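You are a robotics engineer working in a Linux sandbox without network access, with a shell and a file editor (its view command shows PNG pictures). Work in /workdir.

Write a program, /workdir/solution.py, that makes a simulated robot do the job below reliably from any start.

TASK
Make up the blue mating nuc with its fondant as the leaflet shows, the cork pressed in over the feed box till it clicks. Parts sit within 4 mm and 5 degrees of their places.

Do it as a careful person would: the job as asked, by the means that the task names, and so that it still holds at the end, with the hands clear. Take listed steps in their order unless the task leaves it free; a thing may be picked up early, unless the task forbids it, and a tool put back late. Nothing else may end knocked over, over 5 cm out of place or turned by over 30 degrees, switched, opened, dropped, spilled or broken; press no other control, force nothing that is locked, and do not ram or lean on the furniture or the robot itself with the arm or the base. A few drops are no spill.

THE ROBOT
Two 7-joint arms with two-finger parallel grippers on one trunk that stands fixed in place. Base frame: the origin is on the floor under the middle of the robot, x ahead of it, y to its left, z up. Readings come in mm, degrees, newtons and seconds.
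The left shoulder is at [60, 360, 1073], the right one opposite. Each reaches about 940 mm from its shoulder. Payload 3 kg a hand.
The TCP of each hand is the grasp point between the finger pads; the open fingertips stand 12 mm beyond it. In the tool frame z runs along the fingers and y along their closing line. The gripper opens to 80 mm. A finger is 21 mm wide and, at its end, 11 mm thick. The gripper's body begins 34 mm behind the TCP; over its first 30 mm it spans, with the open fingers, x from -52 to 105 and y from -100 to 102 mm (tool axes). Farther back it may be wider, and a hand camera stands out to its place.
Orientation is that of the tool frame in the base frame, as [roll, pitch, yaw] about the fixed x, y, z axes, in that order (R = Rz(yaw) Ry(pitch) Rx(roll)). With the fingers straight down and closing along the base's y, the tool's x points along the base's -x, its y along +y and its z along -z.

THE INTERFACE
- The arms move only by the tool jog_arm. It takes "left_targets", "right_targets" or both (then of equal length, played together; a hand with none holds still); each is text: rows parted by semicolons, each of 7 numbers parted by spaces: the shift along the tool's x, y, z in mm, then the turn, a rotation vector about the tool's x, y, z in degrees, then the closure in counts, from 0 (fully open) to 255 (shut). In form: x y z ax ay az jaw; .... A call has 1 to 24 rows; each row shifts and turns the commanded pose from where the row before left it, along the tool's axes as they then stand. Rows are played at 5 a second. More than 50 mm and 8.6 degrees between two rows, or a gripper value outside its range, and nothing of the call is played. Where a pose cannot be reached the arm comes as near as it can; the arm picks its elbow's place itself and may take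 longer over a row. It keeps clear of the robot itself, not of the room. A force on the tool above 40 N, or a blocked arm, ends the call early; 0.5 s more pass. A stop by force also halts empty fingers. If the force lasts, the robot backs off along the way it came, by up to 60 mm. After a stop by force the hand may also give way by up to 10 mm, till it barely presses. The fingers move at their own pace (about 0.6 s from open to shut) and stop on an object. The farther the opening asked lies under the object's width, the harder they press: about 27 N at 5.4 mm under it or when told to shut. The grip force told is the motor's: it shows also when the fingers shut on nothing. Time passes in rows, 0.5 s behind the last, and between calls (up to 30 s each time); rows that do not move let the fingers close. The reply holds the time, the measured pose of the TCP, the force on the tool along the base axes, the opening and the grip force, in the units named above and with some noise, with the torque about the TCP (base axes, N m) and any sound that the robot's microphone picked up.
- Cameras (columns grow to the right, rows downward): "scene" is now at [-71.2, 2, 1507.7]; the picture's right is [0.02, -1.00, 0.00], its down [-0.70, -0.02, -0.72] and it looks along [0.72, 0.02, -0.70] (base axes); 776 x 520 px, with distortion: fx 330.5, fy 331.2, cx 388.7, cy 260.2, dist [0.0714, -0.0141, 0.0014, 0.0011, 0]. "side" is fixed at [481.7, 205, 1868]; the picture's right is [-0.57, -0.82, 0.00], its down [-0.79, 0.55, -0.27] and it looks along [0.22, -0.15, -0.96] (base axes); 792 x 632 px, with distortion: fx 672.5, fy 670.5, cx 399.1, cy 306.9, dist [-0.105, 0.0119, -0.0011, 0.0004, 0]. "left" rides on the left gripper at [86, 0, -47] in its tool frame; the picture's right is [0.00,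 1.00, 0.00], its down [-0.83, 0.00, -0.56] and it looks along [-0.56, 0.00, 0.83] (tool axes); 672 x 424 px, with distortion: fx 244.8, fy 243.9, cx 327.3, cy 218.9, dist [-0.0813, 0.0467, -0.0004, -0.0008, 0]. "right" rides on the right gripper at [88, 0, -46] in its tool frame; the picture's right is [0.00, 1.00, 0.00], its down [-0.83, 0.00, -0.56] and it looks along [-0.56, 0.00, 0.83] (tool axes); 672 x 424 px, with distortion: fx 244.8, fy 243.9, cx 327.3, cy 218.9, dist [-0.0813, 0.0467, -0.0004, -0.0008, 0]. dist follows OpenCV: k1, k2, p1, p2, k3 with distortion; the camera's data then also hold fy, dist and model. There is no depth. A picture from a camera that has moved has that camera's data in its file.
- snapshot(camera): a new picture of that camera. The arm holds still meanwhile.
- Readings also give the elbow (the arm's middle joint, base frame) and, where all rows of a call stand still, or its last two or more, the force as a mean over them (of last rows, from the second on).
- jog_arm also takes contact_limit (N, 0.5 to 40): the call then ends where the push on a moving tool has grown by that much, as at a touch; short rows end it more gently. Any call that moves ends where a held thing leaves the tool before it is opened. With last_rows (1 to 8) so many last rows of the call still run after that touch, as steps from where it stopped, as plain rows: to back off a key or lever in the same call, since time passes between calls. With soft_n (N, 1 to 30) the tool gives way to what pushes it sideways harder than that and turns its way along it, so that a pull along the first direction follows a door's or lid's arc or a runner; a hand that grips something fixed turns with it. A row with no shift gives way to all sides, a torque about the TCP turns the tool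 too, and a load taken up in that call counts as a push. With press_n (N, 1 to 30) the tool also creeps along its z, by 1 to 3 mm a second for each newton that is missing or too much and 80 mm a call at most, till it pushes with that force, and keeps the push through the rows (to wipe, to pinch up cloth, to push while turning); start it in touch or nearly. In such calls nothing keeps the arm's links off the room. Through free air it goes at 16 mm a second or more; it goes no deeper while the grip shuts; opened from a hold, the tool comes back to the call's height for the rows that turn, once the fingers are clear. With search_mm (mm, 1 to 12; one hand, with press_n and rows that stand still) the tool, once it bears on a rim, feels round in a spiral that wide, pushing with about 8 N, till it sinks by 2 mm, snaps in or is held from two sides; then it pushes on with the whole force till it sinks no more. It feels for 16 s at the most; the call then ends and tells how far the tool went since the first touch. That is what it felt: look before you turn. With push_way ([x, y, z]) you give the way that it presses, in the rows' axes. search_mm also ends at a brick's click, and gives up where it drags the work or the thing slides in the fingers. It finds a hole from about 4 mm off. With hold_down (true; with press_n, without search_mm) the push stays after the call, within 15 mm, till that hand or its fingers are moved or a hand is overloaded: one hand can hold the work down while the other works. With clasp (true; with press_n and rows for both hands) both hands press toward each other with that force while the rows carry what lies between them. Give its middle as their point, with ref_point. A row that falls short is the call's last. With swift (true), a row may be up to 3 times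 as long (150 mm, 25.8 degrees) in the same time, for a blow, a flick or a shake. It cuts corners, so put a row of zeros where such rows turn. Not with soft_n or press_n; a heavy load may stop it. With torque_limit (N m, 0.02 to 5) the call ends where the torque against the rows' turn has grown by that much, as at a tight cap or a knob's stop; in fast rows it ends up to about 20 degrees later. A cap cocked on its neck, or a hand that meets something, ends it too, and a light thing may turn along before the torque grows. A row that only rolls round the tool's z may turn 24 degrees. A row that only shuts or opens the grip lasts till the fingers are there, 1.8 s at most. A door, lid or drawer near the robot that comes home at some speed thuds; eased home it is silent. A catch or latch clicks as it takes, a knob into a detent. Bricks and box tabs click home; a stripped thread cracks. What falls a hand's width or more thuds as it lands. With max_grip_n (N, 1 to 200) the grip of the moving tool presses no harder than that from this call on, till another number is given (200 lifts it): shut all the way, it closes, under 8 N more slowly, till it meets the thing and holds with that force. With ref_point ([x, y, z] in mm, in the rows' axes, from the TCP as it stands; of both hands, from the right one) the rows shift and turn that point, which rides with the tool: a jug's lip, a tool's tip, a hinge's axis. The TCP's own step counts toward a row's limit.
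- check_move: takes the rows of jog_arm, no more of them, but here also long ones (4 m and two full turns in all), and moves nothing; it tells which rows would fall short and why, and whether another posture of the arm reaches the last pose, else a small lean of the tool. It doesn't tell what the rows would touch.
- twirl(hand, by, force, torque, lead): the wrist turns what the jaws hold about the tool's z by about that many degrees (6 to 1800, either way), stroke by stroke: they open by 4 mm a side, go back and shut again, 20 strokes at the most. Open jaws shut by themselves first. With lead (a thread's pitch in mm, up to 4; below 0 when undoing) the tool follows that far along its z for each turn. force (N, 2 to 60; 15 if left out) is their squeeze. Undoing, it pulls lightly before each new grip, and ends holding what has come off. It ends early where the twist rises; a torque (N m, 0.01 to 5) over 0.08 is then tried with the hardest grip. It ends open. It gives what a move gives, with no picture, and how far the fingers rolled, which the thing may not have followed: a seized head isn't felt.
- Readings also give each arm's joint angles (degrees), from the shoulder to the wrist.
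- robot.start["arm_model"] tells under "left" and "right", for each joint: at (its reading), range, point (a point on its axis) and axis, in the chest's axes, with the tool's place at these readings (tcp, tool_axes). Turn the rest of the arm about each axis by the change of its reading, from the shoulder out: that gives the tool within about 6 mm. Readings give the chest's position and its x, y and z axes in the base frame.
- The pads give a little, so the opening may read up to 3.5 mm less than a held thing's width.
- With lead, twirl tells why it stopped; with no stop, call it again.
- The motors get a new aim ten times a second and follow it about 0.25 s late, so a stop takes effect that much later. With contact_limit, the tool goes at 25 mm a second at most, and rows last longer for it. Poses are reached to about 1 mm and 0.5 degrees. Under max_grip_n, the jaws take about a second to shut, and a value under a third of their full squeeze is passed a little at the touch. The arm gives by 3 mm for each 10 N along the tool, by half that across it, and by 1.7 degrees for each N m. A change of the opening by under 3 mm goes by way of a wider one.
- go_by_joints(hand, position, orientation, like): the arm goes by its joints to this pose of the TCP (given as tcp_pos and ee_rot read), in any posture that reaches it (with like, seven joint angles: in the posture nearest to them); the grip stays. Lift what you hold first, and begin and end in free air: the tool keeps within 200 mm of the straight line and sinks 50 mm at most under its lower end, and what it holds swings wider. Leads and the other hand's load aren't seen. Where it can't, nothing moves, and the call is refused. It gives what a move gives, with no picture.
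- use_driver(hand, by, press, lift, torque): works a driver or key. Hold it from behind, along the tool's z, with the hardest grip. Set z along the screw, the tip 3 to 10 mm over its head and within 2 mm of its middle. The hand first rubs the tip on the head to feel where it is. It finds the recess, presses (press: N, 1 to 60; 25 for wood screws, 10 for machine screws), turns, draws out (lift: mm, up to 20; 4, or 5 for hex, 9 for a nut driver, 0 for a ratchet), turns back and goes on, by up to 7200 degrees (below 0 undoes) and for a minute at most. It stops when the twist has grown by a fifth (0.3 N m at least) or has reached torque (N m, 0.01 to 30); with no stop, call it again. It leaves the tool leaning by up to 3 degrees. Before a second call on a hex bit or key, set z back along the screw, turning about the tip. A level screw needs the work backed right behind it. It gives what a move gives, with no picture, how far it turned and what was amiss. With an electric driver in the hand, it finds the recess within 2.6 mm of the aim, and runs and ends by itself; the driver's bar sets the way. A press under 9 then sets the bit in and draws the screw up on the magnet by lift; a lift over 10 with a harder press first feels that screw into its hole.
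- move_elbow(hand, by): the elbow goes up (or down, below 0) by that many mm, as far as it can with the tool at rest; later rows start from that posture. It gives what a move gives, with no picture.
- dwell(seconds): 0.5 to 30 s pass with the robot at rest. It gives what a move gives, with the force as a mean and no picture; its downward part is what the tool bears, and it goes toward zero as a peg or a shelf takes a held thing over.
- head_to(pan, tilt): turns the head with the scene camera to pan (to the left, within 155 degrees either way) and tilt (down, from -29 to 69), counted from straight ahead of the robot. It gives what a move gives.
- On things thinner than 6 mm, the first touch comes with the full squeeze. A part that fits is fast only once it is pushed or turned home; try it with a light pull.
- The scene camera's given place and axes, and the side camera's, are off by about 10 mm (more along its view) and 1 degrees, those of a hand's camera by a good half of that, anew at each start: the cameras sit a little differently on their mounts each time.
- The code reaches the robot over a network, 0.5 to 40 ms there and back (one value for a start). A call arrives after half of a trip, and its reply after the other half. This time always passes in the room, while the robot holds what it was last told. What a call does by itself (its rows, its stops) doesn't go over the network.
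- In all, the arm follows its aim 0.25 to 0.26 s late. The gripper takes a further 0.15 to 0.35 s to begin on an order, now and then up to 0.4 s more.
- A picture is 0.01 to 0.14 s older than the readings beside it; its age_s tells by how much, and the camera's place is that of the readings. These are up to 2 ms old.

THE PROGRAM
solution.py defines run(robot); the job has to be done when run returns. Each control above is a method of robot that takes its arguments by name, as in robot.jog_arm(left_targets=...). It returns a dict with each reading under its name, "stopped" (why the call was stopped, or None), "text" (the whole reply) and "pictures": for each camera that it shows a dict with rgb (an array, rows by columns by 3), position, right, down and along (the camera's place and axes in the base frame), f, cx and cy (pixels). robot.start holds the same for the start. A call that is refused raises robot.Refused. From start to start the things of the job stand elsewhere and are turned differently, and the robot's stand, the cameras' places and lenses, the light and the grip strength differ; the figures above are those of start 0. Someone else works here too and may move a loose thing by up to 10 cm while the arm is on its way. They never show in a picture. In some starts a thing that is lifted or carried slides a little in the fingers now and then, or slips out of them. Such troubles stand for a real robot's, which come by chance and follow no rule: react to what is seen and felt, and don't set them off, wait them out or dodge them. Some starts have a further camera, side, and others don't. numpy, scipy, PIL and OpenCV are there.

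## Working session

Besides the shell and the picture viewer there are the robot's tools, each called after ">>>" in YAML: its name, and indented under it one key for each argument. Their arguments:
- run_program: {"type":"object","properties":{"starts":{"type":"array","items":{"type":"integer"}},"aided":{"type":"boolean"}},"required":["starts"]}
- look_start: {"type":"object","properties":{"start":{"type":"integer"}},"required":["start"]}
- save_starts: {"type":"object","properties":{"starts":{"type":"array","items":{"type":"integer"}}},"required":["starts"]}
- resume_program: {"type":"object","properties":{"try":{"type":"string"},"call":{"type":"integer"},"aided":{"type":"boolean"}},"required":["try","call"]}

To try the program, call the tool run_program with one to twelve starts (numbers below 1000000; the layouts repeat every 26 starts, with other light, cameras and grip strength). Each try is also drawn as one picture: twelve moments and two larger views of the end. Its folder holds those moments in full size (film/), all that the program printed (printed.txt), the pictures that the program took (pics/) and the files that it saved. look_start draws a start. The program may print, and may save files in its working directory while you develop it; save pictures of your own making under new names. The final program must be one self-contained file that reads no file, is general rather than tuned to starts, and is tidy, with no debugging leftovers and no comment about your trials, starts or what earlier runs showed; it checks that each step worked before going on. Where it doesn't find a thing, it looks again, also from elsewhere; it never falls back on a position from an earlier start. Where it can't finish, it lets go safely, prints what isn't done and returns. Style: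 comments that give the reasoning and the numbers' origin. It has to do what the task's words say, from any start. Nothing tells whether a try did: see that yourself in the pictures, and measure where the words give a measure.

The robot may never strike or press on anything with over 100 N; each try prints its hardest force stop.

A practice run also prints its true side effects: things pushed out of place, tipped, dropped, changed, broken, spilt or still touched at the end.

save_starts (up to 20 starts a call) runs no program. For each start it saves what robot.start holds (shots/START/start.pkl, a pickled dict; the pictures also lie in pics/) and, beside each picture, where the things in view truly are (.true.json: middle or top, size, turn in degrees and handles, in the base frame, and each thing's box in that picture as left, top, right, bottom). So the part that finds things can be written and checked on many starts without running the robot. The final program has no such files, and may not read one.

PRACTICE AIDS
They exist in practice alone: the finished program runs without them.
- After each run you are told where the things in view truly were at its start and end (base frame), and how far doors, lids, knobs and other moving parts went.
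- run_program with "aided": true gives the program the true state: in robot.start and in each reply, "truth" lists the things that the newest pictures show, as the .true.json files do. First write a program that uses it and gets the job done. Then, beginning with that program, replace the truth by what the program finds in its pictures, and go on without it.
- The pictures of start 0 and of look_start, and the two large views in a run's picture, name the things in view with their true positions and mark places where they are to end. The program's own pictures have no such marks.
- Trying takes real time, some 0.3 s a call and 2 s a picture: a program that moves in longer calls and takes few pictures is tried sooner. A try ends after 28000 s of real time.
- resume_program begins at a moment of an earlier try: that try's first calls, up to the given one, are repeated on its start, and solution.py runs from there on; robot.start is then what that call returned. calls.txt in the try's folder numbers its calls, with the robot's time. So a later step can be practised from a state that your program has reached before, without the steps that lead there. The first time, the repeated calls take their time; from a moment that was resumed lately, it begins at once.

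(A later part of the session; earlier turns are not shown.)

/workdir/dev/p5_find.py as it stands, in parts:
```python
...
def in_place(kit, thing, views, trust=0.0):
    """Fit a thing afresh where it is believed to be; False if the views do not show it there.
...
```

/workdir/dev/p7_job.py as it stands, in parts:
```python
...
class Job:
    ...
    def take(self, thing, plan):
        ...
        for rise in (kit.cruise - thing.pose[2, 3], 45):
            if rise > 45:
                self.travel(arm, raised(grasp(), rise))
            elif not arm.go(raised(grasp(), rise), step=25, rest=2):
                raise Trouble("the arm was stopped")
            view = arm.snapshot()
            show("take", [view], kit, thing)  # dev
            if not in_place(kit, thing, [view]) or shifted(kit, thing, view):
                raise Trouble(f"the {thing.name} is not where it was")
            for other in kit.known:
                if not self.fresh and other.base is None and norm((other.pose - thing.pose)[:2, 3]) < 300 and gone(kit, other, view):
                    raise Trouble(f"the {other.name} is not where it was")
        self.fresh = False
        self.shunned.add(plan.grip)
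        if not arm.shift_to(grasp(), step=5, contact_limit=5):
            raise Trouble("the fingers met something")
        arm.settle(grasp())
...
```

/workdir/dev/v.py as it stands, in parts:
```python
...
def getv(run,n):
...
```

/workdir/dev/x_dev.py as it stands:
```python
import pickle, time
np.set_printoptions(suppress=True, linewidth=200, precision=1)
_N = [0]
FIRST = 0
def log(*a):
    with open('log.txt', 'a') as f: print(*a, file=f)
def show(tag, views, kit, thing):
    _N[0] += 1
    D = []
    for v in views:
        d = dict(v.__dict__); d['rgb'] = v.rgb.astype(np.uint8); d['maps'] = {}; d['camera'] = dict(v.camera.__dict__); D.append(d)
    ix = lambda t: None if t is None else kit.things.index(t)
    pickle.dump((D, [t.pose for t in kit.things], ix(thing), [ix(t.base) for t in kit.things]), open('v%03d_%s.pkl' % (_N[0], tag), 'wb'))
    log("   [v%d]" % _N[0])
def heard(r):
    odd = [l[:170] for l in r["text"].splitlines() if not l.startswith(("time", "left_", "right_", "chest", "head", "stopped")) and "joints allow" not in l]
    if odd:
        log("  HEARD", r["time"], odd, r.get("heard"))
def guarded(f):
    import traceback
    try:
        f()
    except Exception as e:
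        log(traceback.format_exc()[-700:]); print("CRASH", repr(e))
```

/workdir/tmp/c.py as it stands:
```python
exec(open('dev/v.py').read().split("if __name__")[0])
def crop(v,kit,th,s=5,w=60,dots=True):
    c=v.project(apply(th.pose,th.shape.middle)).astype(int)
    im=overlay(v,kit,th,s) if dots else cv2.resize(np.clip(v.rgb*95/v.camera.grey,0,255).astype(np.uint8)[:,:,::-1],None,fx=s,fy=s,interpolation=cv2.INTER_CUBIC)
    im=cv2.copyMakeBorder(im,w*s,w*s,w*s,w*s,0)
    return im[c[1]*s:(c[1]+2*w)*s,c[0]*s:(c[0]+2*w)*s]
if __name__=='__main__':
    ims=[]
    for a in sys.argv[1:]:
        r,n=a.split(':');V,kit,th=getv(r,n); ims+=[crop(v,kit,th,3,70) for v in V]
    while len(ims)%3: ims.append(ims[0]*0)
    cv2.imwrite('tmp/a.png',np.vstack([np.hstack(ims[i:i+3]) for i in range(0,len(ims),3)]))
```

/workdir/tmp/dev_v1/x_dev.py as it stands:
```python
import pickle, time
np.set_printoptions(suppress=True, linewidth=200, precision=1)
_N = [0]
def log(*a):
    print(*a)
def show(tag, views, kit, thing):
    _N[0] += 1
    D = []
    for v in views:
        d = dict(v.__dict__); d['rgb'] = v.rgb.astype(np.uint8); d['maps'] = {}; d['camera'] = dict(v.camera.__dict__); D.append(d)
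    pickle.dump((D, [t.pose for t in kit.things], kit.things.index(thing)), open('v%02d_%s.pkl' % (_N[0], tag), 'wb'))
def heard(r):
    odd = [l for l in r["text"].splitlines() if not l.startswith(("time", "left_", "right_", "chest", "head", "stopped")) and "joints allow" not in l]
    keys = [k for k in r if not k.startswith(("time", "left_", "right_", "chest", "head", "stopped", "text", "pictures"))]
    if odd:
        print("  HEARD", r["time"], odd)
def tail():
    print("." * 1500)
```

>>> run_program:
  starts: [100,101,102,103,104,105,106,107,108,109,110,111]

```text
start 100: the program ran to its end; ended at 254 s after 120 calls; force stops 0; side effects: none; picture: runs/014_start100/film.png
truly, at the start (base frame, mm): mating nuc middle [639.0, 161.0, 800.0], turned -97.0 degrees; comb frame middle [673.0, 514.0, 811.0], turned -88.0 degrees; comb frame middle [674.0, 469.0, 811.0], turned -88.0 degrees; comb frame middle [675.0, 424.0, 811.0], turned -88.0 degrees; comb frame middle [677.0, 379.0, 811.0], turned -88.0 degrees; entrance gate middle [811.0, 160.0, 801.0], turned -94.0 degrees; queen excluder middle [807.0, 105.0, 799.0], turned -94.0 degrees; vent screen middle [804.0, 50.0, 780.0], turned -94.0 degrees; feed box middle [634.0, -72.0, 790.0], turned -95.0 degrees; fondant block middle [704.0, -302.0, 783.0], turned 12.0 degrees; fondant block middle [594.0, -155.0, 783.0], turned -96.0 degrees; inner cover middle [845.0, -149.0, 750.0], turned 98.0 degrees; nuc roof middle [949.0, 472.0, 769.0], turned 107.0 degrees; cork middle [609.0, -240.0, 750.0], turned 51.0 degrees; frame stand middle [675.0, 446.0, 796.0], turned -88.0 degrees; slotted block middle [807.0, 103.0, 753.0], turned -94.0 degrees
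truly, at the end (base frame, mm): mating nuc middle [638.0, 161.0, 800.0], turned -97.0 degrees; comb frame middle [673.0, 514.0, 811.0], turned -88.0 degrees; comb frame middle [674.0, 469.0, 811.0], turned -88.0 degrees; comb frame middle [675.0, 424.0, 811.0], turned -88.0 degrees; comb frame middle [677.0, 379.0, 811.0], turned -88.0 degrees; entrance gate middle [650.0, 262.0, 803.0], turned -96.0 degrees; queen excluder middle [811.0, 158.0, 799.0], turned -94.0 degrees; vent screen middle [625.0, 35.0, 824.0], turned 84.0 degrees; feed box middle [634.0, -72.0, 790.0], turned -95.0 degrees; fondant block middle [704.0, -302.0, 783.0], turned 12.0 degrees; fondant block middle [594.0, -155.0, 783.0], turned -96.0 degrees; inner cover middle [845.0, -149.0, 750.0], turned 98.0 degrees; nuc roof middle [949.0, 472.0, 769.0], turned 107.0 degrees; cork middle [609.0, -240.0, 750.0], turned 51.0 degrees; frame stand middle [675.0, 446.0, 796.0], turned -88.0 degrees; slotted block middle [807.0, 103.0, 753.0], turned -94.0 degrees
CRASH Trouble('it would not go on its seat')

start 101: the program ran to its end; ended at 156 s after 71 calls; force stops 0; side effects: none; picture: runs/014_start101/film.png
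truly, at the start (base frame, mm): mating nuc middle [645.0, -32.0, 800.0], turned -92.0 degrees; comb frame middle [651.0, 291.0, 811.0], turned -86.0 degrees; comb frame middle [654.0, 246.0, 811.0], turned -86.0 degrees; comb frame middle [658.0, 202.0, 811.0], turned -86.0 degrees; comb frame middle [661.0, 157.0, 811.0], turned -86.0 degrees; entrance gate middle [841.0, -1.0, 801.0], turned -104.0 degrees; queen excluder middle [828.0, -54.0, 799.0], turned -104.0 degrees; vent screen middle [815.0, -108.0, 780.0], turned -104.0 degrees; feed box middle [616.0, -255.0, 790.0], turned 25.0 degrees; fondant block middle [728.0, -304.0, 783.0], turned 29.0 degrees; fondant block middle [611.0, -384.0, 783.0], turned -44.0 degrees; inner cover middle [852.0, -376.0, 750.0], turned 92.0 degrees; nuc roof middle [845.0, 216.0, 769.0], turned -83.0 degrees; cork middle [723.0, -519.0, 750.0], turned -19.0 degrees; frame stand middle [656.0, 224.0, 796.0], turned -86.0 degrees; slotted block middle [828.0, -56.0, 753.0], turned -104.0 degrees
truly, at the end (base frame, mm): mating nuc middle [646.0, -32.0, 800.0], turned -92.0 degrees; comb frame middle [651.0, 291.0, 811.0], turned -86.0 degrees; comb frame middle [654.0, 246.0, 811.0], turned -86.0 degrees; comb frame middle [658.0, 202.0, 811.0], turned -86.0 degrees; comb frame middle [661.0, 157.0, 811.0], turned -86.0 degrees; entrance gate middle [650.0, 70.0, 803.0], turned 88.0 degrees; queen excluder middle [842.0, 0.0, 799.0], turned -104.0 degrees; vent screen middle [815.0, -108.0, 780.0], turned -104.0 degrees; feed box middle [616.0, -255.0, 790.0], turned 25.0 degrees; fondant block middle [728.0, -304.0, 783.0], turned 29.0 degrees; fondant block middle [611.0, -384.0, 783.0], turned -44.0 degrees;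 inner cover middle [852.0, -376.0, 750.0], turned 92.0 degrees; nuc roof middle [845.0, 216.0, 769.0], turned -83.0 degrees; cork middle [723.0, -519.0, 750.0], turned -19.0 degrees; frame stand middle [656.0, 224.0, 796.0], turned -86.0 degrees
CRASH Trouble('the arm does not get there')

start 102: the program ran to its end; ended at 330 s after 173 calls; force stops 0; side effects: none; picture: runs/014_start102/film.png
truly, at the start (base frame, mm): mating nuc middle [625.0, 152.0, 800.0], turned -91.0 degrees; comb frame middle [634.0, 500.0, 811.0], turned -79.0 degrees; comb frame middle [642.0, 455.0, 811.0], turned -79.0 degrees; comb frame middle [651.0, 411.0, 811.0], turned -79.0 degrees; comb frame middle [660.0, 367.0, 811.0], turned -79.0 degrees; entrance gate middle [801.0, 144.0, 801.0], turned -93.0 degrees; queen excluder middle [798.0, 89.0, 799.0], turned -93.0 degrees; vent screen middle [795.0, 34.0, 780.0], turned -93.0 degrees; feed box middle [654.0, -56.0, 790.0], turned -81.0 degrees; fondant block middle [592.0, -172.0, 783.0], turned 40.0 degrees; fondant block middle [684.0, -154.0, 783.0], turned 18.0 degrees; inner cover middle [840.0, -176.0, 750.0], turned 71.0 degrees; nuc roof middle [868.0, 328.0, 769.0], turned -87.0 degrees; cork middle [670.0, -226.0, 750.0], turned -2.0 degrees; frame stand middle [647.0, 433.0, 796.0], turned -79.0 degrees
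truly, at the end (base frame, mm): mating nuc middle [625.0, 151.0, 800.0], turned -91.0 degrees; comb frame middle [634.0, 500.0, 811.0], turned -79.0 degrees; comb frame middle [642.0, 455.0, 811.0], turned -79.0 degrees; comb frame middle [651.0, 411.0, 811.0], turned -79.0 degrees; comb frame middle [660.0, 367.0, 811.0], turned -79.0 degrees; entrance gate middle [626.0, 253.0, 803.0], turned -91.0 degrees; queen excluder middle [624.0, 107.0, 805.0], turned -91.0 degrees; vent screen middle [624.0, 26.0, 824.0], turned -91.0 degrees; feed box middle [624.0, 70.0, 802.0], turned 90.0 degrees; fondant block middle [592.0, -172.0, 783.0], turned 40.0 degrees; fondant block middle [643.0, 73.0, 799.0], turned 87.0 degrees; inner cover middle [840.0, -176.0, 750.0], turned 71.0 degrees; nuc roof middle [868.0, 328.0, 769.0], turned -87.0 degrees; cork middle [670.0, -226.0, 750.0], turned -2.0 degrees; frame stand middle [647.0, 433.0, 796.0], turned -79.0 degrees; slotted block middle [798.0, 87.0, 753.0], turned -93.0 degrees
CRASH Trouble('it would not go on its seat')

start 103: the program ran to its end; ended at 301 s after 150 calls; force stops 0; side effects: none; picture: runs/014_start103/film.png
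truly, at the start (base frame, mm): mating nuc middle [632.0, 57.0, 800.0], turned -87.0 degrees; comb frame middle [625.0, 411.0, 811.0], turned -93.0 degrees; comb frame middle [623.0, 366.0, 811.0], turned -93.0 degrees; comb frame middle [620.0, 321.0, 811.0], turned -93.0 degrees; comb frame middle [618.0, 277.0, 811.0], turned -93.0 degrees; entrance gate middle [828.0, 93.0, 801.0], turned -68.0 degrees; queen excluder middle [848.0, 42.0, 799.0], turned -68.0 degrees; vent screen middle [869.0, -10.0, 780.0], turned -68.0 degrees; feed box middle [677.0, -416.0, 790.0], turned -145.0 degrees; fondant block middle [600.0, -279.0, 783.0], turned -34.0 degrees; fondant block middle [686.0, -263.0, 783.0], turned 89.0 degrees; inner cover middle [843.0, -214.0, 750.0], turned -82.0 degrees; nuc roof middle [820.0, 314.0, 769.0], turned -90.0 degrees; cork middle [686.0, -150.0, 750.0], turned -13.0 degrees; frame stand middle [622.0, 344.0, 796.0], turned -93.0 degrees
truly, at the end (base frame, mm): mating nuc middle [633.0, 57.0, 800.0], turned -86.0 degrees; comb frame middle [625.0, 411.0, 811.0], turned -93.0 degrees; comb frame middle [623.0, 366.0, 811.0], turned -93.0 degrees; comb frame middle [620.0, 321.0, 811.0], turned -93.0 degrees; comb frame middle [618.0, 277.0, 811.0], turned -93.0 degrees; entrance gate middle [626.0, 158.0, 803.0], turned 94.0 degrees; queen excluder middle [829.0, 93.0, 799.0], turned -68.0 degrees; vent screen middle [642.0, -68.0, 824.0], turned -86.0 degrees; feed box middle [677.0, -416.0, 790.0], turned -145.0 degrees; fondant block middle [600.0, -279.0, 783.0], turned -34.0 degrees; fondant block middle [686.0, -263.0, 783.0], turned 89.0 degrees; inner cover middle [843.0, -214.0, 750.0], turned -82.0 degrees; nuc roof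 middle [820.0, 314.0, 769.0], turned -90.0 degrees; cork middle [686.0, -150.0, 750.0], turned -13.0 degrees; frame stand middle [622.0, 344.0, 796.0], turned -93.0 degrees
CRASH Trouble('it would not go on its seat')

start 104: the program ran to its end; ended at 550 s after 309 calls; force stops 0; side effects: nuc cover is still touched; picture: runs/014_start104/film.png
truly, at the start (base frame, mm): mating nuc middle [648.0, 25.0, 800.0], turned -92.0 degrees; comb frame middle [653.0, 388.0, 811.0], turned -87.0 degrees; comb frame middle [655.0, 343.0, 811.0], turned -87.0 degrees; comb frame middle [657.0, 298.0, 811.0], turned -87.0 degrees; comb frame middle [660.0, 253.0, 811.0], turned -87.0 degrees; entrance gate middle [815.0, 87.0, 801.0], turned -80.0 degrees; queen excluder middle [825.0, 33.0, 799.0], turned -80.0 degrees; vent screen middle [834.0, -22.0, 780.0], turned -80.0 degrees; feed box middle [609.0, -191.0, 790.0], turned -92.0 degrees; fondant block middle [618.0, -368.0, 783.0], turned -164.0 degrees; fondant block middle [645.0, -286.0, 783.0], turned -120.0 degrees; inner cover middle [868.0, -251.0, 750.0], turned 96.0 degrees; nuc roof middle [858.0, 320.0, 769.0], turned 87.0 degrees; cork middle [703.0, -150.0, 750.0], turned -82.0 degrees; frame stand middle [656.0, 320.0, 796.0], turned -87.0 degrees
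truly, at the end (base frame, mm): mating nuc middle [648.0, 25.0, 800.0], turned -91.0 degrees; comb frame middle [651.0, 100.0, 812.0], turned 89.0 degrees; comb frame middle [649.0, 67.0, 812.0], turned 89.0 degrees; comb frame middle [648.0, 34.0, 812.0], turned -92.0 degrees; comb frame middle [647.0, 1.0, 812.0], turned 89.0 degrees; entrance gate middle [650.0, 127.0, 803.0], turned -91.0 degrees; queen excluder middle [647.0, -19.0, 805.0], turned -91.0 degrees; vent screen middle [645.0, -101.0, 824.0], turned 89.0 degrees; feed box middle [647.0, -55.0, 802.0], turned -91.0 degrees; fondant block middle [673.0, -56.0, 799.0], turned -90.0 degrees; fondant block middle [621.0, -58.0, 799.0], turned -91.0 degrees; inner cover middle [625.0, 0.0, 902.0], turned -91.0 degrees; nuc roof middle [858.0, 320.0, 769.0], turned 87.0 degrees; cork middle [703.0, -150.0, 750.0], turned -82.0 degrees; slotted block middle [825.0, 31.0, 753.0], turned -80.0 degrees; frame stand middle [656.0, 320.0, 796.0], turned -87.0 degrees
CRASH Trouble('the arm does not get there')

start 105: the program ran to its end; ended at 164 s after 77 calls; force stops 0; side effects: none; picture: runs/014_start105/film.png
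truly, at the start (base frame, mm): mating nuc middle [644.0, 18.0, 800.0], turned -99.0 degrees; comb frame middle [630.0, 403.0, 811.0], turned -83.0 degrees; comb frame middle [635.0, 358.0, 811.0], turned -83.0 degrees; comb frame middle [641.0, 314.0, 811.0], turned -83.0 degrees; comb frame middle [647.0, 269.0, 811.0], turned -83.0 degrees; entrance gate middle [828.0, 118.0, 801.0], turned -87.0 degrees; queen excluder middle [830.0, 63.0, 799.0], turned -87.0 degrees; vent screen middle [833.0, 8.0, 780.0], turned -87.0 degrees; feed box middle [716.0, -277.0, 790.0], turned 15.0 degrees; fondant block middle [774.0, -409.0, 783.0], turned -121.0 degrees; fondant block middle [704.0, -171.0, 783.0], turned 179.0 degrees; inner cover middle [889.0, -185.0, 750.0], turned -84.0 degrees; nuc roof middle [860.0, 364.0, 769.0], turned -75.0 degrees; cork middle [609.0, -236.0, 750.0], turned -169.0 degrees; frame stand middle [638.0, 336.0, 796.0], turned -83.0 degrees
truly, at the end (base frame, mm): mating nuc middle [644.0, 18.0, 800.0], turned -99.0 degrees; comb frame middle [630.0, 403.0, 811.0], turned -83.0 degrees; comb frame middle [635.0, 358.0, 811.0], turned -83.0 degrees; comb frame middle [641.0, 314.0, 811.0], turned -83.0 degrees; comb frame middle [647.0, 269.0, 811.0], turned -83.0 degrees; entrance gate middle [661.0, 119.0, 803.0], turned 81.0 degrees; queen excluder middle [830.0, 63.0, 799.0], turned -87.0 degrees; vent screen middle [833.0, 8.0, 780.0], turned -87.0 degrees; feed box middle [716.0, -277.0, 790.0], turned 15.0 degrees; fondant block middle [774.0, -409.0, 783.0], turned -121.0 degrees; fondant block middle [704.0, -171.0, 783.0], turned 179.0 degrees; inner cover middle [889.0, -185.0, 750.0], turned -84.0 degrees; nuc roof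 middle [860.0, 364.0, 769.0], turned -75.0 degrees; cork middle [609.0, -236.0, 750.0], turned -169.0 degrees; slotted block middle [830.0, 61.0, 753.0], turned -87.0 degrees; frame stand middle [638.0, 336.0, 796.0], turned -83.0 degrees
CRASH Trouble('it would not go on its seat')

start 106: the program ran to its end; ended at 234 s after 111 calls; force stops 0; side effects: none; picture: runs/014_start106/film.png
truly, at the start (base frame, mm): mating nuc middle [645.0, -66.0, 800.0], turned -92.0 degrees; comb frame middle [649.0, 288.0, 811.0], turned -91.0 degrees; comb frame middle [648.0, 243.0, 811.0], turned -91.0 degrees; comb frame middle [647.0, 198.0, 811.0], turned -91.0 degrees; comb frame middle [646.0, 153.0, 811.0], turned -91.0 degrees; entrance gate middle [839.0, -8.0, 801.0], turned -62.0 degrees; queen excluder middle [865.0, -56.0, 799.0], turned -62.0 degrees; vent screen middle [891.0, -106.0, 780.0], turned -62.0 degrees; feed box middle [648.0, -268.0, 790.0], turned -75.0 degrees; fondant block middle [623.0, -356.0, 783.0], turned 179.0 degrees; fondant block middle [642.0, -445.0, 783.0], turned -180.0 degrees; inner cover middle [840.0, -372.0, 750.0], turned -99.0 degrees; nuc roof middle [822.0, 296.0, 769.0], turned 93.0 degrees; cork middle [593.0, -512.0, 750.0], turned -120.0 degrees; frame stand middle [647.0, 221.0, 796.0], turned -91.0 degrees
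truly, at the end (base frame, mm): mating nuc middle [646.0, -66.0, 800.0], turned -92.0 degrees; comb frame middle [649.0, 288.0, 811.0], turned -91.0 degrees; comb frame middle [648.0, 243.0, 811.0], turned -91.0 degrees; comb frame middle [647.0, 198.0, 811.0], turned -91.0 degrees; comb frame middle [646.0, 153.0, 811.0], turned -91.0 degrees; entrance gate middle [650.0, 36.0, 803.0], turned -92.0 degrees; queen excluder middle [841.0, -9.0, 799.0], turned -62.0 degrees; vent screen middle [641.0, -192.0, 824.0], turned 88.0 degrees; feed box middle [648.0, -268.0, 790.0], turned -75.0 degrees; fondant block middle [623.0, -356.0, 783.0], turned 179.0 degrees; fondant block middle [642.0, -445.0, 783.0], turned -180.0 degrees; inner cover middle [840.0, -372.0, 750.0], turned -99.0 degrees; nuc roof middle [822.0, 296.0, 769.0], turned 93.0 degrees; cork middle [593.0, -512.0, 750.0], turned -120.0 degrees; frame stand middle [647.0, 221.0, 796.0], turned -91.0 degrees
CRASH Trouble('it would not go on its seat')

start 107: the program ran to its end; ended at 445 s after 244 calls; force stops 0; side effects: none; picture: runs/014_start107/film.png
truly, at the start (base frame, mm): mating nuc middle [676.0, -74.0, 800.0], turned -94.0 degrees; comb frame middle [642.0, 325.0, 811.0], turned -83.0 degrees; comb frame middle [648.0, 280.0, 811.0], turned -83.0 degrees; comb frame middle [653.0, 236.0, 811.0], turned -83.0 degrees; comb frame middle [659.0, 191.0, 811.0], turned -83.0 degrees; entrance gate middle [837.0, 24.0, 801.0], turned -90.0 degrees; queen excluder middle [836.0, -31.0, 799.0], turned -90.0 degrees; vent screen middle [836.0, -87.0, 780.0], turned -90.0 degrees; feed box middle [629.0, -281.0, 790.0], turned 96.0 degrees; fondant block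 middle [595.0, -371.0, 783.0], turned -24.0 degrees; fondant block middle [629.0, -546.0, 783.0], turned -45.0 degrees; inner cover middle [843.0, -437.0, 750.0], turned -4.0 degrees; nuc roof middle [829.0, 291.0, 769.0], turned 89.0 degrees; cork middle [605.0, -455.0, 750.0], turned 57.0 degrees; frame stand middle [651.0, 258.0, 796.0], turned -83.0 degrees
truly, at the end (base frame, mm): mating nuc middle [675.0, -73.0, 800.0], turned -94.0 degrees; comb frame middle [642.0, 325.0, 811.0], turned -83.0 degrees; comb frame middle [648.0, 280.0, 811.0], turned -83.0 degrees; comb frame middle [653.0, 236.0, 811.0], turned -83.0 degrees; comb frame middle [659.0, 191.0, 811.0], turned -83.0 degrees; entrance gate middle [683.0, 28.0, 803.0], turned -94.0 degrees; queen excluder middle [672.0, -118.0, 805.0], turned -94.0 degrees; vent screen middle [665.0, -200.0, 824.0], turned -94.0 degrees; feed box middle [670.0, -155.0, 802.0], turned 86.0 degrees; fondant block middle [692.0, -157.0, 841.0], turned -95.0 degrees; fondant block middle [678.0, -155.0, 777.0], turned -94.0 degrees; inner cover middle [843.0, -437.0, 750.0], turned -4.0 degrees; nuc roof middle [829.0, 291.0, 769.0], turned 89.0 degrees; cork middle [605.0, -455.0, 750.0], turned 57.0 degrees; frame stand middle [651.0, 258.0, 796.0], turned -83.0 degrees
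truly, parts that move: brown gift box right inner wall turns from 90 (shut) to 0 (open) degrees: -0 at the start, -0 to -0 on the way, -0 at the end
CRASH Trouble('it would not go on its seat')

start 108: the program ran to its end; ended at 185 s after 91 calls; force stops 0; side effects: none; picture: runs/014_start108/film.png
truly, at the start (base frame, mm): mating nuc middle [636.0, 104.0, 800.0], turned -87.0 degrees; comb frame middle [634.0, 461.0, 811.0], turned -82.0 degrees; comb frame middle [640.0, 416.0, 811.0], turned -82.0 degrees; comb frame middle [646.0, 372.0, 811.0], turned -82.0 degrees; comb frame middle [652.0, 327.0, 811.0], turned -82.0 degrees; entrance gate middle [813.0, 153.0, 801.0], turned -83.0 degrees; queen excluder middle [819.0, 98.0, 799.0], turned -83.0 degrees; vent screen middle [826.0, 43.0, 780.0], turned -83.0 degrees; feed box middle [693.0, -112.0, 790.0], turned 81.0 degrees; fondant block middle [644.0, -288.0, 783.0], turned -85.0 degrees; fondant block middle [730.0, -208.0, 783.0], turned -39.0 degrees; inner cover middle [902.0, -148.0, 750.0], turned 92.0 degrees; nuc roof middle [875.0, 364.0, 769.0], turned -97.0 degrees; cork middle [752.0, -308.0, 750.0], turned -99.0 degrees; frame stand middle [643.0, 394.0, 796.0], turned -82.0 degrees; slotted block middle [820.0, 96.0, 753.0], turned -83.0 degrees
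truly, at the end (base frame, mm): mating nuc middle [635.0, 104.0, 800.0], turned -87.0 degrees; comb frame middle [634.0, 461.0, 811.0], turned -82.0 degrees; comb frame middle [640.0, 416.0, 811.0], turned -82.0 degrees; comb frame middle [646.0, 372.0, 811.0], turned -82.0 degrees; comb frame middle [652.0, 327.0, 811.0], turned -82.0 degrees; entrance gate middle [629.0, 206.0, 803.0], turned 93.0 degrees; queen excluder middle [813.0, 153.0, 799.0], turned -83.0 degrees; vent screen middle [826.0, 43.0, 780.0], turned -83.0 degrees; feed box middle [693.0, -112.0, 790.0], turned 81.0 degrees; fondant block middle [644.0, -288.0, 783.0], turned -85.0 degrees; fondant block middle [730.0, -208.0, 783.0], turned -39.0 degrees; inner cover middle [902.0, -148.0, 750.0], turned 92.0 degrees; nuc roof middle [875.0, 364.0, 769.0], turned -97.0 degrees; cork middle [752.0, -308.0, 750.0], turned -99.0 degrees; frame stand middle [643.0, 394.0, 796.0], turned -82.0 degrees; slotted block middle [820.0, 96.0, 753.0], turned -83.0 degrees
CRASH Trouble('it would not go on its seat')

start 109: the program ran to its end; ended at 233 s after 110 calls; force stops 0; side effects: none; picture: runs/014_start109/film.png
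truly, at the start (base frame, mm): mating nuc middle [638.0, -58.0, 800.0], turned -88.0 degrees; comb frame middle [666.0, 276.0, 811.0], turned -95.0 degrees; comb frame middle [662.0, 231.0, 811.0], turned -95.0 degrees; comb frame middle [658.0, 186.0, 811.0], turned -95.0 degrees; comb frame middle [653.0, 142.0, 811.0], turned -95.0 degrees; entrance gate middle [861.0, -9.0, 801.0], turned -81.0 degrees; queen excluder middle [870.0, -64.0, 799.0], turned -81.0 degrees; vent screen middle [879.0, -119.0, 780.0], turned -81.0 degrees; feed box middle [612.0, -350.0, 790.0], turned 173.0 degrees; fondant block middle [702.0, -247.0, 783.0], turned 72.0 degrees; fondant block middle [654.0, -472.0, 783.0], turned -83.0 degrees; inner cover middle [857.0, -339.0, 750.0], turned -91.0 degrees; nuc roof middle [839.0, 194.0, 769.0], turned -92.0 degrees; cork middle [735.0, -419.0, 750.0], turned 38.0 degrees; frame stand middle [660.0, 209.0, 796.0], turned -95.0 degrees; slotted block middle [870.0, -66.0, 753.0], turned -81.0 degrees
truly, at the end (base frame, mm): mating nuc middle [637.0, -57.0, 800.0], turned -88.0 degrees; comb frame middle [666.0, 276.0, 811.0], turned -95.0 degrees; comb frame middle [662.0, 231.0, 811.0], turned -95.0 degrees; comb frame middle [658.0, 186.0, 811.0], turned -95.0 degrees; comb frame middle [653.0, 142.0, 811.0], turned -95.0 degrees; entrance gate middle [632.0, 45.0, 803.0], turned -88.0 degrees; queen excluder middle [861.0, -12.0, 799.0], turned -80.0 degrees; vent screen middle [642.0, -183.0, 824.0], turned -88.0 degrees; feed box middle [612.0, -350.0, 790.0], turned 173.0 degrees; fondant block middle [702.0, -247.0, 783.0], turned 72.0 degrees; fondant block middle [654.0, -472.0, 783.0], turned -83.0 degrees; inner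 cover middle [857.0, -339.0, 750.0], turned -91.0 degrees; nuc roof middle [839.0, 194.0, 769.0], turned -92.0 degrees; cork middle [735.0, -419.0, 750.0], turned 38.0 degrees; frame stand middle [660.0, 209.0, 796.0], turned -95.0 degrees
CRASH Trouble('it would not go on its seat')

start 110: the program ran to its end; ended at 366 s after 197 calls; force stops 0; side effects: none; picture: runs/014_start110/film.png
truly, at the start (base frame, mm): mating nuc middle [632.0, -59.0, 800.0], turned -91.0 degrees; comb frame middle [621.0, 301.0, 811.0], turned -81.0 degrees; comb frame middle [629.0, 257.0, 811.0], turned -81.0 degrees; comb frame middle [636.0, 212.0, 811.0], turned -81.0 degrees; comb frame middle [643.0, 168.0, 811.0], turned -81.0 degrees; entrance gate middle [805.0, -34.0, 801.0], turned -87.0 degrees; queen excluder middle [807.0, -89.0, 799.0], turned -87.0 degrees; vent screen middle [810.0, -145.0, 780.0], turned -87.0 degrees; feed box middle [658.0, -256.0, 790.0], turned -76.0 degrees; fondant block middle [557.0, -288.0, 783.0], turned 89.0 degrees; fondant block middle [709.0, -356.0, 783.0], turned -147.0 degrees; inner cover middle [851.0, -429.0, 750.0], turned 90.0 degrees; nuc roof middle [889.0, 169.0, 769.0], turned 81.0 degrees; cork middle [623.0, -491.0, 750.0], turned 117.0 degrees; frame stand middle [632.0, 235.0, 796.0], turned -81.0 degrees; slotted block middle [807.0, -91.0, 753.0], turned -87.0 degrees
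truly, at the end (base frame, mm): mating nuc middle [635.0, -59.0, 800.0], turned -90.0 degrees; comb frame middle [621.0, 301.0, 811.0], turned -81.0 degrees; comb frame middle [629.0, 257.0, 811.0], turned -81.0 degrees; comb frame middle [636.0, 212.0, 811.0], turned -81.0 degrees; comb frame middle [643.0, 168.0, 811.0], turned -81.0 degrees; entrance gate middle [636.0, 43.0, 803.0], turned 90.0 degrees; queen excluder middle [636.0, -102.0, 805.0], turned 90.0 degrees; vent screen middle [634.0, -186.0, 824.0], turned -90.0 degrees; feed box middle [635.0, -140.0, 802.0], turned -91.0 degrees; fondant block middle [659.0, -138.0, 799.0], turned 85.0 degrees; fondant block middle [709.0, -356.0, 783.0], turned -147.0 degrees; inner cover middle [851.0, -429.0, 750.0], turned 90.0 degrees; nuc roof middle [889.0, 169.0, 769.0], turned 81.0 degrees; cork middle [623.0, -491.0, 750.0], turned 117.0 degrees; frame stand middle [632.0, 235.0, 796.0], turned -81.0 degrees; slotted block middle [807.0, -91.0, 753.0], turned -87.0 degrees
CRASH Trouble('it would not go on its seat')

start 111: the program ran to its end; ended at 142 s after 61 calls; force stops 0; side effects: none; picture: runs/014_start111/film.png
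truly, at the start (base frame, mm): mating nuc middle [654.0, 39.0, 800.0], turned -92.0 degrees; comb frame middle [668.0, 424.0, 811.0], turned -92.0 degrees; comb frame middle [667.0, 379.0, 811.0], turned -92.0 degrees; comb frame middle [665.0, 334.0, 811.0], turned -92.0 degrees; comb frame middle [663.0, 289.0, 811.0], turned -92.0 degrees; entrance gate middle [834.0, 33.0, 801.0], turned -71.0 degrees; queen excluder middle [852.0, -20.0, 799.0], turned -71.0 degrees; vent screen middle [871.0, -72.0, 780.0], turned -71.0 degrees; feed box middle [628.0, -155.0, 790.0], turned -87.0 degrees; fondant block middle [667.0, -250.0, 783.0], turned -162.0 degrees; fondant block middle [650.0, -325.0, 783.0], turned -70.0 degrees; inner cover middle [839.0, -295.0, 750.0], turned -110.0 degrees; nuc roof middle [855.0, 308.0, 769.0], turned -92.0 degrees; cork middle [632.0, -399.0, 750.0], turned 81.0 degrees; frame stand middle [666.0, 356.0, 796.0], turned -92.0 degrees; slotted block middle [853.0, -21.0, 753.0], turned -71.0 degrees
truly, at the end (base frame, mm): mating nuc middle [654.0, 39.0, 800.0], turned -92.0 degrees; comb frame middle [668.0, 424.0, 811.0], turned -92.0 degrees; comb frame middle [667.0, 379.0, 811.0], turned -92.0 degrees; comb frame middle [665.0, 334.0, 811.0], turned -92.0 degrees; comb frame middle [663.0, 289.0, 811.0], turned -92.0 degrees; entrance gate middle [658.0, 141.0, 803.0], turned -93.0 degrees; queen excluder middle [852.0, -20.0, 799.0], turned -71.0 degrees; vent screen middle [871.0, -74.0, 780.0], turned -71.0 degrees; feed box middle [628.0, -155.0, 790.0], turned -87.0 degrees; fondant block middle [667.0, -250.0, 783.0], turned -162.0 degrees; fondant block middle [650.0, -325.0, 783.0], turned -70.0 degrees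; inner cover middle [839.0, -295.0, 750.0], turned -110.0 degrees; nuc roof middle [855.0, 308.0, 769.0], turned -92.0 degrees; cork middle [632.0, -399.0, 750.0], turned 81.0 degrees; frame stand middle [666.0, 356.0, 796.0], turned -92.0 degrees
CRASH Trouble('it would not go on its seat')
```

```bash
cd /workdir; for s in 100 101 102 103 104 105 106 107 108 109 110 111; do echo "== $s: $(grep -h 'TROUBLE\|short\|HEARD' runs/014_start$s/log.txt | sed 's/TROUBLE //; s/is not where it was/MOVED/' | cut -c1-130 | uniq -c | tr -s ' ' | tr '\n' ';')"; done
```

```text
== 100:  1 vent screen the vent screen MOVED; 2 vent screen no hand gets at the vent screen;
== 101:  1 HEARD 153.6 ['left hand out of reach, approached as far as the arm can: row 20 (row 20: joint 1 at its end (1 is at the shoulder; 1 short [-15.8 -4.2 -9.8 0.2 -0. 0.2] [163.8, -81.7, -91.5, 69.3, -101.6, 68.7, -137.2]; 1 queen excluder the arm does not get there; 1 short [-16.4 -9.9 -9.9 0.1 -0.1 -0.1] [103.7, -76.2, -69.3, 128.2, -94.5, 78.0, -122.8];
== 102:  3 fondant block no hand gets at the fondant block;
== 103:  1 entrance gate the entrance gate MOVED; 1 queen excluder the queen excluder MOVED; 1 HEARD 210.0 ['the right wrist leant on something, up to 45 N', 'hardest press of base, trunk or arm so far: 45 N', 'stops so far; 1 vent screen the fingers met something; 1 HEARD 214.7 ['the right wrist leant on something, up to 11 N', 'hardest press of base, trunk or arm so far: 45 N', 'stops so far; 1 HEARD 218.3 ['hardest press of base, trunk or arm so far: 45 N', 'stops so far: 1'] None; 1 HEARD 221.9 ['hardest press of base, trunk or arm so far: 45 N', 'stops so far: 1'] None; 1 HEARD 228.7 ['hardest press of base, trunk or arm so far: 45 N', 'stops so far: 1'] None; 1 HEARD 234.0 ['hardest press of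 base, trunk or arm so far: 45 N', 'stops so far: 1'] None; 1 HEARD 235.4 ['hardest press of base, trunk or arm so far: 45 N', 'stops so far: 1'] None; 1 HEARD 237.5 ['hardest press of base, trunk or arm so far: 45 N', 'stops so far: 1'] None; 1 HEARD 240.4 ['hardest press of base, trunk or arm so far: 45 N', 'stops so far: 1'] None; 1 HEARD 241.6 ['hardest press of base, trunk or arm so far: 45 N', 'stops so far: 1'] None; 1 HEARD 242.9 ['hardest press of base, trunk or arm so far: 45 N', 'stops so far: 1'] None; 1 HEARD 244.2 ['hardest press of base, trunk or arm so far: 45 N', 'stops so far: 1'] None; 1 HEARD 247.2 ['hardest press of base, trunk or arm so far: 45 N', 'stops so far: 1'] None; 1 HEARD 250.1 ['hardest press of base, trunk or arm so far: 45 N', 'stops so far: 1'] None; 1 HEARD 252.7 ['hardest press of base, trunk or arm so far: 45 N', 'stops so far: 1'] None; 1 HEARD 254.4 ['hardest press of base, trunk or arm so far: 45 N', 'stops so far: 1'] None; 1 HEARD 256.8 ['hardest press of base, trunk or arm so far: 45 N', 'stops so far: 1'] None; 1 HEARD 258.5 ['hardest press of base, trunk or arm so far: 45 N', 'stops so far: 1'] None; 1 HEARD 259.8 ['hardest press of base, trunk or arm so far: 45 N', 'stops so far: 1'] None; 1 HEARD 261.4 ['hardest press of base, trunk or arm so far: 45 N', 'stops so far: 1'] None; 1 HEARD 265.3 ['hardest press of base, trunk or arm so far: 45 N', 'stops so far: 1'] None; 1 HEARD 269.0 ['hardest press of base, trunk or arm so far: 45 N', 'stops so far: 1'] None; 1 HEARD 273.2 ['hardest press of base, trunk or arm so far: 45 N', 'stops so far: 1'] None; 1 vent screen the vent screen MOVED; 1 HEARD 275.5 ['hardest press of base, trunk or arm so far: 45 N', 'stops so far: 1'] None; 1 HEARD 279.1 ['hardest press of base, trunk or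 arm so far: 45 N', 'stops so far: 1'] None; 1 HEARD 285.1 ['hardest press of base, trunk or arm so far: 45 N', 'stops so far: 1'] None; 1 HEARD 290.5 ['hardest press of base, trunk or arm so far: 45 N', 'stops so far: 1'] None; 1 HEARD 293.9 ['hardest press of base, trunk or arm so far: 45 N', 'stops so far: 1'] None; 1 vent screen the vent screen MOVED; 1 HEARD 297.8 ['hardest press of base, trunk or arm so far: 45 N', 'stops so far: 1'] None; 1 HEARD 301.3 ['hardest press of base, trunk or arm so far: 45 N', 'stops so far: 1'] None;
== 104:  2 vent screen the vent screen MOVED; 1 comb frame the slotted block MOVED; 1 HEARD 550.4 ['right hand out of reach, approached as far as the arm can: row 3 (row 3: joint 1 at its end (1 is at the shoulder); 1 short [ 11.7 23.5 -11.3 0.1 0.1 -0.1] [163.7, -84.4, -90.4, 76.6, -84.6, 90.9, -28.3]; 1 inner cover the arm does not get there;
== 105:  3 entrance gate the entrance gate MOVED;
== 106:  1 HEARD 137.9 ['the right wrist leant on something, up to 42 N', 'hardest press of base, trunk or arm so far: 42 N', 'stops so far; 1 vent screen the fingers met something; 1 HEARD 142.2 ['the right wrist leant on something, up to 8 N', 'hardest press of base, trunk or arm so far: 42 N', 'stops so far:; 1 HEARD 147.6 ['the right wrist leant on something, up to 8 N', 'hardest press of base, trunk or arm so far: 42 N', 'stops so far:; 1 HEARD 149.5 ['hardest press of base, trunk or arm so far: 42 N', 'stops so far: 1'] None; 1 HEARD 160.8 ['hardest press of base, trunk or arm so far: 42 N', 'stops so far: 1'] None; 1 HEARD 162.1 ['hardest press of base, trunk or arm so far: 42 N', 'stops so far: 1'] None; 1 HEARD 164.4 ['hardest press of base, trunk or arm so far: 42 N', 'stops so far: 1'] None; 1 HEARD 166.7 ['the right wrist leant on something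, up to 45 N', 'hardest press of base, trunk or arm so far: 44 N', 'stops so far; 1 vent screen the fingers met something; 1 HEARD 167.6 ['the right wrist leant on something, up to 12 N', 'hardest press of base, trunk or arm so far: 44 N', 'stops so far; 1 HEARD 173.0 ['the right wrist leant on something, up to 11 N', 'hardest press of base, trunk or arm so far: 44 N', 'stops so far; 1 HEARD 174.9 ['hardest press of base, trunk or arm so far: 44 N', 'stops so far: 2'] None; 1 HEARD 185.6 ['hardest press of base, trunk or arm so far: 44 N', 'stops so far: 2'] None; 1 HEARD 186.8 ['hardest press of base, trunk or arm so far: 44 N', 'stops so far: 2'] None; 1 HEARD 189.0 ['hardest press of base, trunk or arm so far: 44 N', 'stops so far: 2'] None; 1 HEARD 191.8 ['hardest press of base, trunk or arm so far: 44 N', 'stops so far: 2'] None; 1 HEARD 192.9 ['hardest press of base, trunk or arm so far: 44 N', 'stops so far: 2'] None; 1 HEARD 194.2 ['hardest press of base, trunk or arm so far: 44 N', 'stops so far: 2'] None; 1 HEARD 195.6 ['hardest press of base, trunk or arm so far: 44 N', 'stops so far: 2'] None; 1 HEARD 201.0 ['hardest press of base, trunk or arm so far: 44 N', 'stops so far: 2'] None; 1 HEARD 202.5 ['hardest press of base, trunk or arm so far: 44 N', 'stops so far: 2'] None; 1 HEARD 206.2 ['hardest press of base, trunk or arm so far: 44 N', 'stops so far: 2'] None; 1 HEARD 208.7 ['hardest press of base, trunk or arm so far: 44 N', 'stops so far: 2'] None; 1 HEARD 209.8 ['hardest press of base, trunk or arm so far: 44 N', 'stops so far: 2'] None; 1 HEARD 211.6 ['hardest press of base, trunk or arm so far: 44 N', 'stops so far: 2'] None; 1 HEARD 213.9 ['hardest press of base, trunk or arm so far: 44 N', 'stops so far: 2'] None; 1 HEARD 215.2 ['hardest press of base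, trunk or arm so far: 44 N', 'stops so far: 2'] None; 1 HEARD 216.3 ['hardest press of base, trunk or arm so far: 44 N', 'stops so far: 2'] None; 1 HEARD 217.8 ['hardest press of base, trunk or arm so far: 44 N', 'stops so far: 2'] None; 1 vent screen no hand gets at the vent screen; 1 HEARD 230.8 ['hardest press of base, trunk or arm so far: 44 N', 'stops so far: 2'] None; 1 HEARD 233.5 ['hardest press of base, trunk or arm so far: 44 N', 'stops so far: 2'] None;
== 107:  1 entrance gate the entrance gate MOVED; 1 feed box the fingers met something; 1 fondant block the fondant block MOVED; 1 fondant block no hand gets at the fondant block;
== 108:  4 vent screen the vent screen MOVED;
== 109:  2 vent screen the vent screen MOVED; 1 vent screen no hand gets at the vent screen;
== 110:  1 queen excluder the queen excluder MOVED; 3 fondant block no hand gets at the fondant block;
== 111:  2 entrance gate the entrance gate MOVED; 1 entrance gate no hand gets at the entrance gate;
```

```bash
cd /workdir; sed -i 's/"chest", "head", "stopped"))/"chest", "head", "stopped", "hardest", "stops so"))/' dev/x_dev.py; cat > dev/lg.sh <<'E'
#!/bin/bash
# compact log: lg.sh run [regex-of-start]
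grep -v "found\|hardest press\|settle\|^nuc\|^cal" /workdir/runs/$1/log.txt | sed 's/row [0-9]* (.* hand): the force on the tool changed by as[a-z ]*/touch /; s/  */ /g; s/\[ /[/g; s/ \]/]/g' | awk '/^ \[v/{printf " %s",$1; next}{printf "\n%s",$0}' | cut -c1-170
E
chmod +x dev/lg.sh; for s in 105 111 108; do echo; echo "== $s"; dev/lg.sh 014_start$s; done
```

```text
== 105
 [v1]
STEP entrance gate t 73.8
 plan left [823.9 115.4 847.6 -0. 15. -177.4] open 19 price 4.6 [v2]
 see slotted block [-0.6 -0.6 0.1] 0.96
 see entrance gate [1.7 -20.8 -0.7] 0.74
 shifted? entrance gate [22. -0.] [74. 0.]
 shifted? entrance gate [0. 8.] [74. 78.]
TROUBLE entrance gate the entrance gate is not where it was [v3]
 plan left [823.9 114.4 847.6 -0. 15. -177.1] open 19 price 4.6 [v4]
 see slotted block [-1.1 -0.1 0.1] 0.91
 see entrance gate [2.4 -10. -0.4] 0.3
TROUBLE entrance gate the entrance gate is not where it was [v5]
 plan left [823.5 114.9 847.6 -0. 15. -177.3] open 19 price 4.6 [v6]
 see slotted block [-1. -0.9 0.2] 0.87
 see entrance gate [2. -20.2 -0.1] 0.48
 shifted? entrance gate [-78. 0.] [48. 0.]
 shifted? entrance gate [0. 8.] [48. 58.]
TROUBLE entrance gate the entrance gate is not where it was [v7]
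 plan left [823.9 116.4 847.6 0. 15. -177.3] open 19 price 4.6 [v8]
 see slotted block [-0.4 -0.5 0.3] 0.9
 see entrance gate [-0.2 -11.5 -0.8] 0.57 [v9]
 see slotted block [-0.6 -0.1 -0.1] 0.95
 see entrance gate [0.1 3.4 0.] 0.77
 grip 1.9 40.2 [0.0, 0.4, 0.1]
 held [-7. 0.5 -2. 0.2 -0.2 0.] 0.94
 see nuc [0.4 0.5 -0.1] 0.94 [v10]
 down 22.2 [-1.1 1.1 22.] [0.7, 0.3, 0.2] 1.9
 fits [55 77 61 49 47]
 placed [-1.3 -1.3 3.7 -0.3 1.1 0.3] 0.77 [v11]
Traceback (most recent call last):
 File "solution.py", line 1486, in guarded
 f()
 ~^^
 File "solution.py", line 1456, in run
 self.accomplish(step)
 ~~~~~~~~~~~~~~~^^^^^^
 File "solution.py", line 1437, in accomplish
 raise Trouble("it would not go on its seat")
<run_path>.Trouble: it would not go on its seat

== 111
 [v1]
STEP entrance gate t 40.6
 plan left [828.8 27.1 846.4 -0. 30. -162.5] open 19 price 9.6 [v2]
 see slotted block [0.2 0.2 -0.6] 0.96
 see entrance gate [2.2 -12.6 2.2] 0.39
TROUBLE entrance gate the entrance gate is not where it was [v3]
 plan left [829.8 27.1 846.8 0. 25. -162.2] open 19 price 9.7 [v4]
 see slotted block [0.1 0.5 -0.4] 0.87
 see entrance gate [3.1 -20.2 1.7] 0.32
TROUBLE entrance gate the entrance gate is not where it was [v5]
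 plan left [828.6 27.2 846.3 0. 30. -162.3] open 19 price 9.6 [v6]
 see slotted block [-0.1 -5.7 -0.9] 0.75
 see entrance gate [2.3 -10.5 2.2] 0.58 [v7]
 see slotted block [-0. 4.7 -0.7] 0.62
 see entrance gate [-0.2 26.3 0.2] 0.54
 grip 2.0 32.1 [-0.6, 0.8, -0.3]
 held [13.6 0.1 7.8 -0.2 0.2 0.3] 0.99
 see nuc [1.1 0.9 -0.1] 0.9 [v8]
 down 28.8 [-0.8 -1.1 28.7] [-0.6, -0.4, -1.1] 2.0
 fits [67 73 64 66 50]
 placed [-0.4 -3.9 -0.3 -0. -0.2 -0.5] 0.68 [v9]
TROUBLE entrance gate no hand gets at the entrance gate [v10]
Traceback (most recent call last):
 File "solution.py", line 1486, in guarded
 f()
 ~^^
 File "solution.py", line 1456, in run
 self.accomplish(step)
 ~~~~~~~~~~~~~~~^^^^^^
 File "solution.py", line 1437, in accomplish
 raise Trouble("it would not go on its seat")
<run_path>.Trouble: it would not go on its seat

== 108
 [v1]
STEP entrance gate t 41.9
 plan left [812.3 148.7 847.9 -0. -10. 6.6] open 19 price 3.3 [v2]
 see slotted block [0.8 1.5 -0.] 0.93
 see entrance gate [1.6 0.1 -0.] 0.86 [v3]
 see slotted block [0.3 -0.4 -0.] 0.87
 see entrance gate [-0.5 -0.1 0.] 0.91
 grip 2.1 28.1 [0.2, 0.4, 0.0]
 held [1.2 0.2 0.7 0. -0.2 0.3] 0.93
 see nuc [0.3 -0.7 -0.1] 0.85 [v4]
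 down 8.4 [-1.1 -1.2 8.7] [-0.3, 0.7, -0.6] 2.1
 fits [77 69 57 39 8]
 placed [-0.6 -1.6 -0.4 -0. -0. 0.4] 0.78 [v5]
STEP queen excluder t 110.7
 plan left [815.6 96.6 843.7 0. 15. -173.7] open 19 price 1.5 [v6]
 see slotted block [-0.4 -0.8 -0.1] 0.88
 see queen excluder [-0.2 -0. 0.1] 1.0
 shifted? queen excluder [-0. 8.] [100. 100.] [v7]
 see slotted block [0.1 0.2 0.] 0.88
 see queen excluder [-0.3 -5.2 0.1] 0.7
 grip 2.2 27.9 [0.5, 1.1, 0.9]
 held [-4.3 0.2 -1.5 0. -0.3 0.1] 0.91
 see slotted block [-0.5 0.3 0.1] 0.91 [v8]
 STOP left touch [814.5 151.2 844.1] goal [815.9 150.5 840.8] [0.3, -0.2, 0.0]
 down 0.0 [0.5 0.5 0.7] [0.3, -0.2, 0.0] 2.2
 fits [92 78 69 69 63]
 placed [2.2 0.1 -0.6 0.1 1.6 -0.2] 0.93 [v9]
STEP vent screen t 142.0
 plan left [820.4 40.1 805. 0. 25. -173.5] open 19 price 7.1 [v10]
 see slotted block [0.6 -0.7 0.3] 0.89
 see vent screen [0.4 -7. 0.4] 0.3
TROUBLE vent screen the vent screen is not where it was [v11]
 plan left [821.4 38.9 805. 0. 25. -173.4] open 19 price 7.1 [v12]
 see slotted block [0.6 0.1 0.] 0.93
 see vent screen [1.7 -7.4 0.6] 0.53
 shifted? vent screen [44. 0.] [51. 4.]
 shifted? vent screen [-0. 12.] [51. 60.]
TROUBLE vent screen the vent screen is not where it was [v13]
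 plan left [821.1 42.3 804.8 0. 25. -173.5] open 19 price 8.1 [v14]
 see slotted block [0.9 -0.2 0.1] 0.9
 see vent screen [-1.6 0.7 0.1] 0.55
 shifted? vent screen [-0. -14.] [63. 74.]
TROUBLE vent screen the vent screen is not where it was [v15]
 plan left [821.2 39.7 805. -0. 25. -173.4] open 19 price 7.1 [v16]
 see slotted block [1.1 -0.1 -0.1] 0.91
 see vent screen [-2. 20.8 -0.2] 0.46
 shifted? vent screen [0. -14.] [48. 61.]
TROUBLE vent screen the vent screen is not where it was [v17]
Traceback (most recent call last):
 File "solution.py", line 1486, in guarded
 f()
 ~^^
 File "solution.py", line 1456, in run
 self.accomplish(step)
 ~~~~~~~~~~~~~~~^^^^^^
 File "solution.py", line 1437, in accomplish
 raise Trouble("it would not go on its seat")
<run_path>.Trouble: it would not go on its seat
```

```bash
cd /workdir; export OMP_NUM_THREADS=1; cat > tmp/c2.py <<'E'
exec(open('tmp/c.py').read().split("if __name__")[0])
log=lambda *a: None
ims=[]
for a in sys.argv[1:]:
    r,n=a.split(':');V,kit,th=getv(r,n)
    in_place(kit,th,V)
    ims+=[crop(v,kit,th,2,105) for v in V]
while len(ims)%3: ims.append(ims[0]*0)
cv2.imwrite('tmp/a.png',np.vstack([np.hstack(ims[i:i+3]) for i in range(0,len(ims),3)]))
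E
python3 tmp/c2.py 014_start105:2 014_start105:8 014_start105:9 014_start111:7 014_start108:10 014_start108:7
```

```text
Traceback (most recent call last):
  File "/workdir/tmp/c2.py", line 1, in <module>
    exec(open('tmp/c.py').read().split("if __name__")[0])
    ~~~~^^^^^^^^^^^^^^^^^^^^^^^^^^^^^^^^^^^^^^^^^^^^^^^^^
  File "<string>", line 1
    exec(open('dev/v.py').read().split("
                                       ^
SyntaxError: unterminated string literal (detected at line 1)
```

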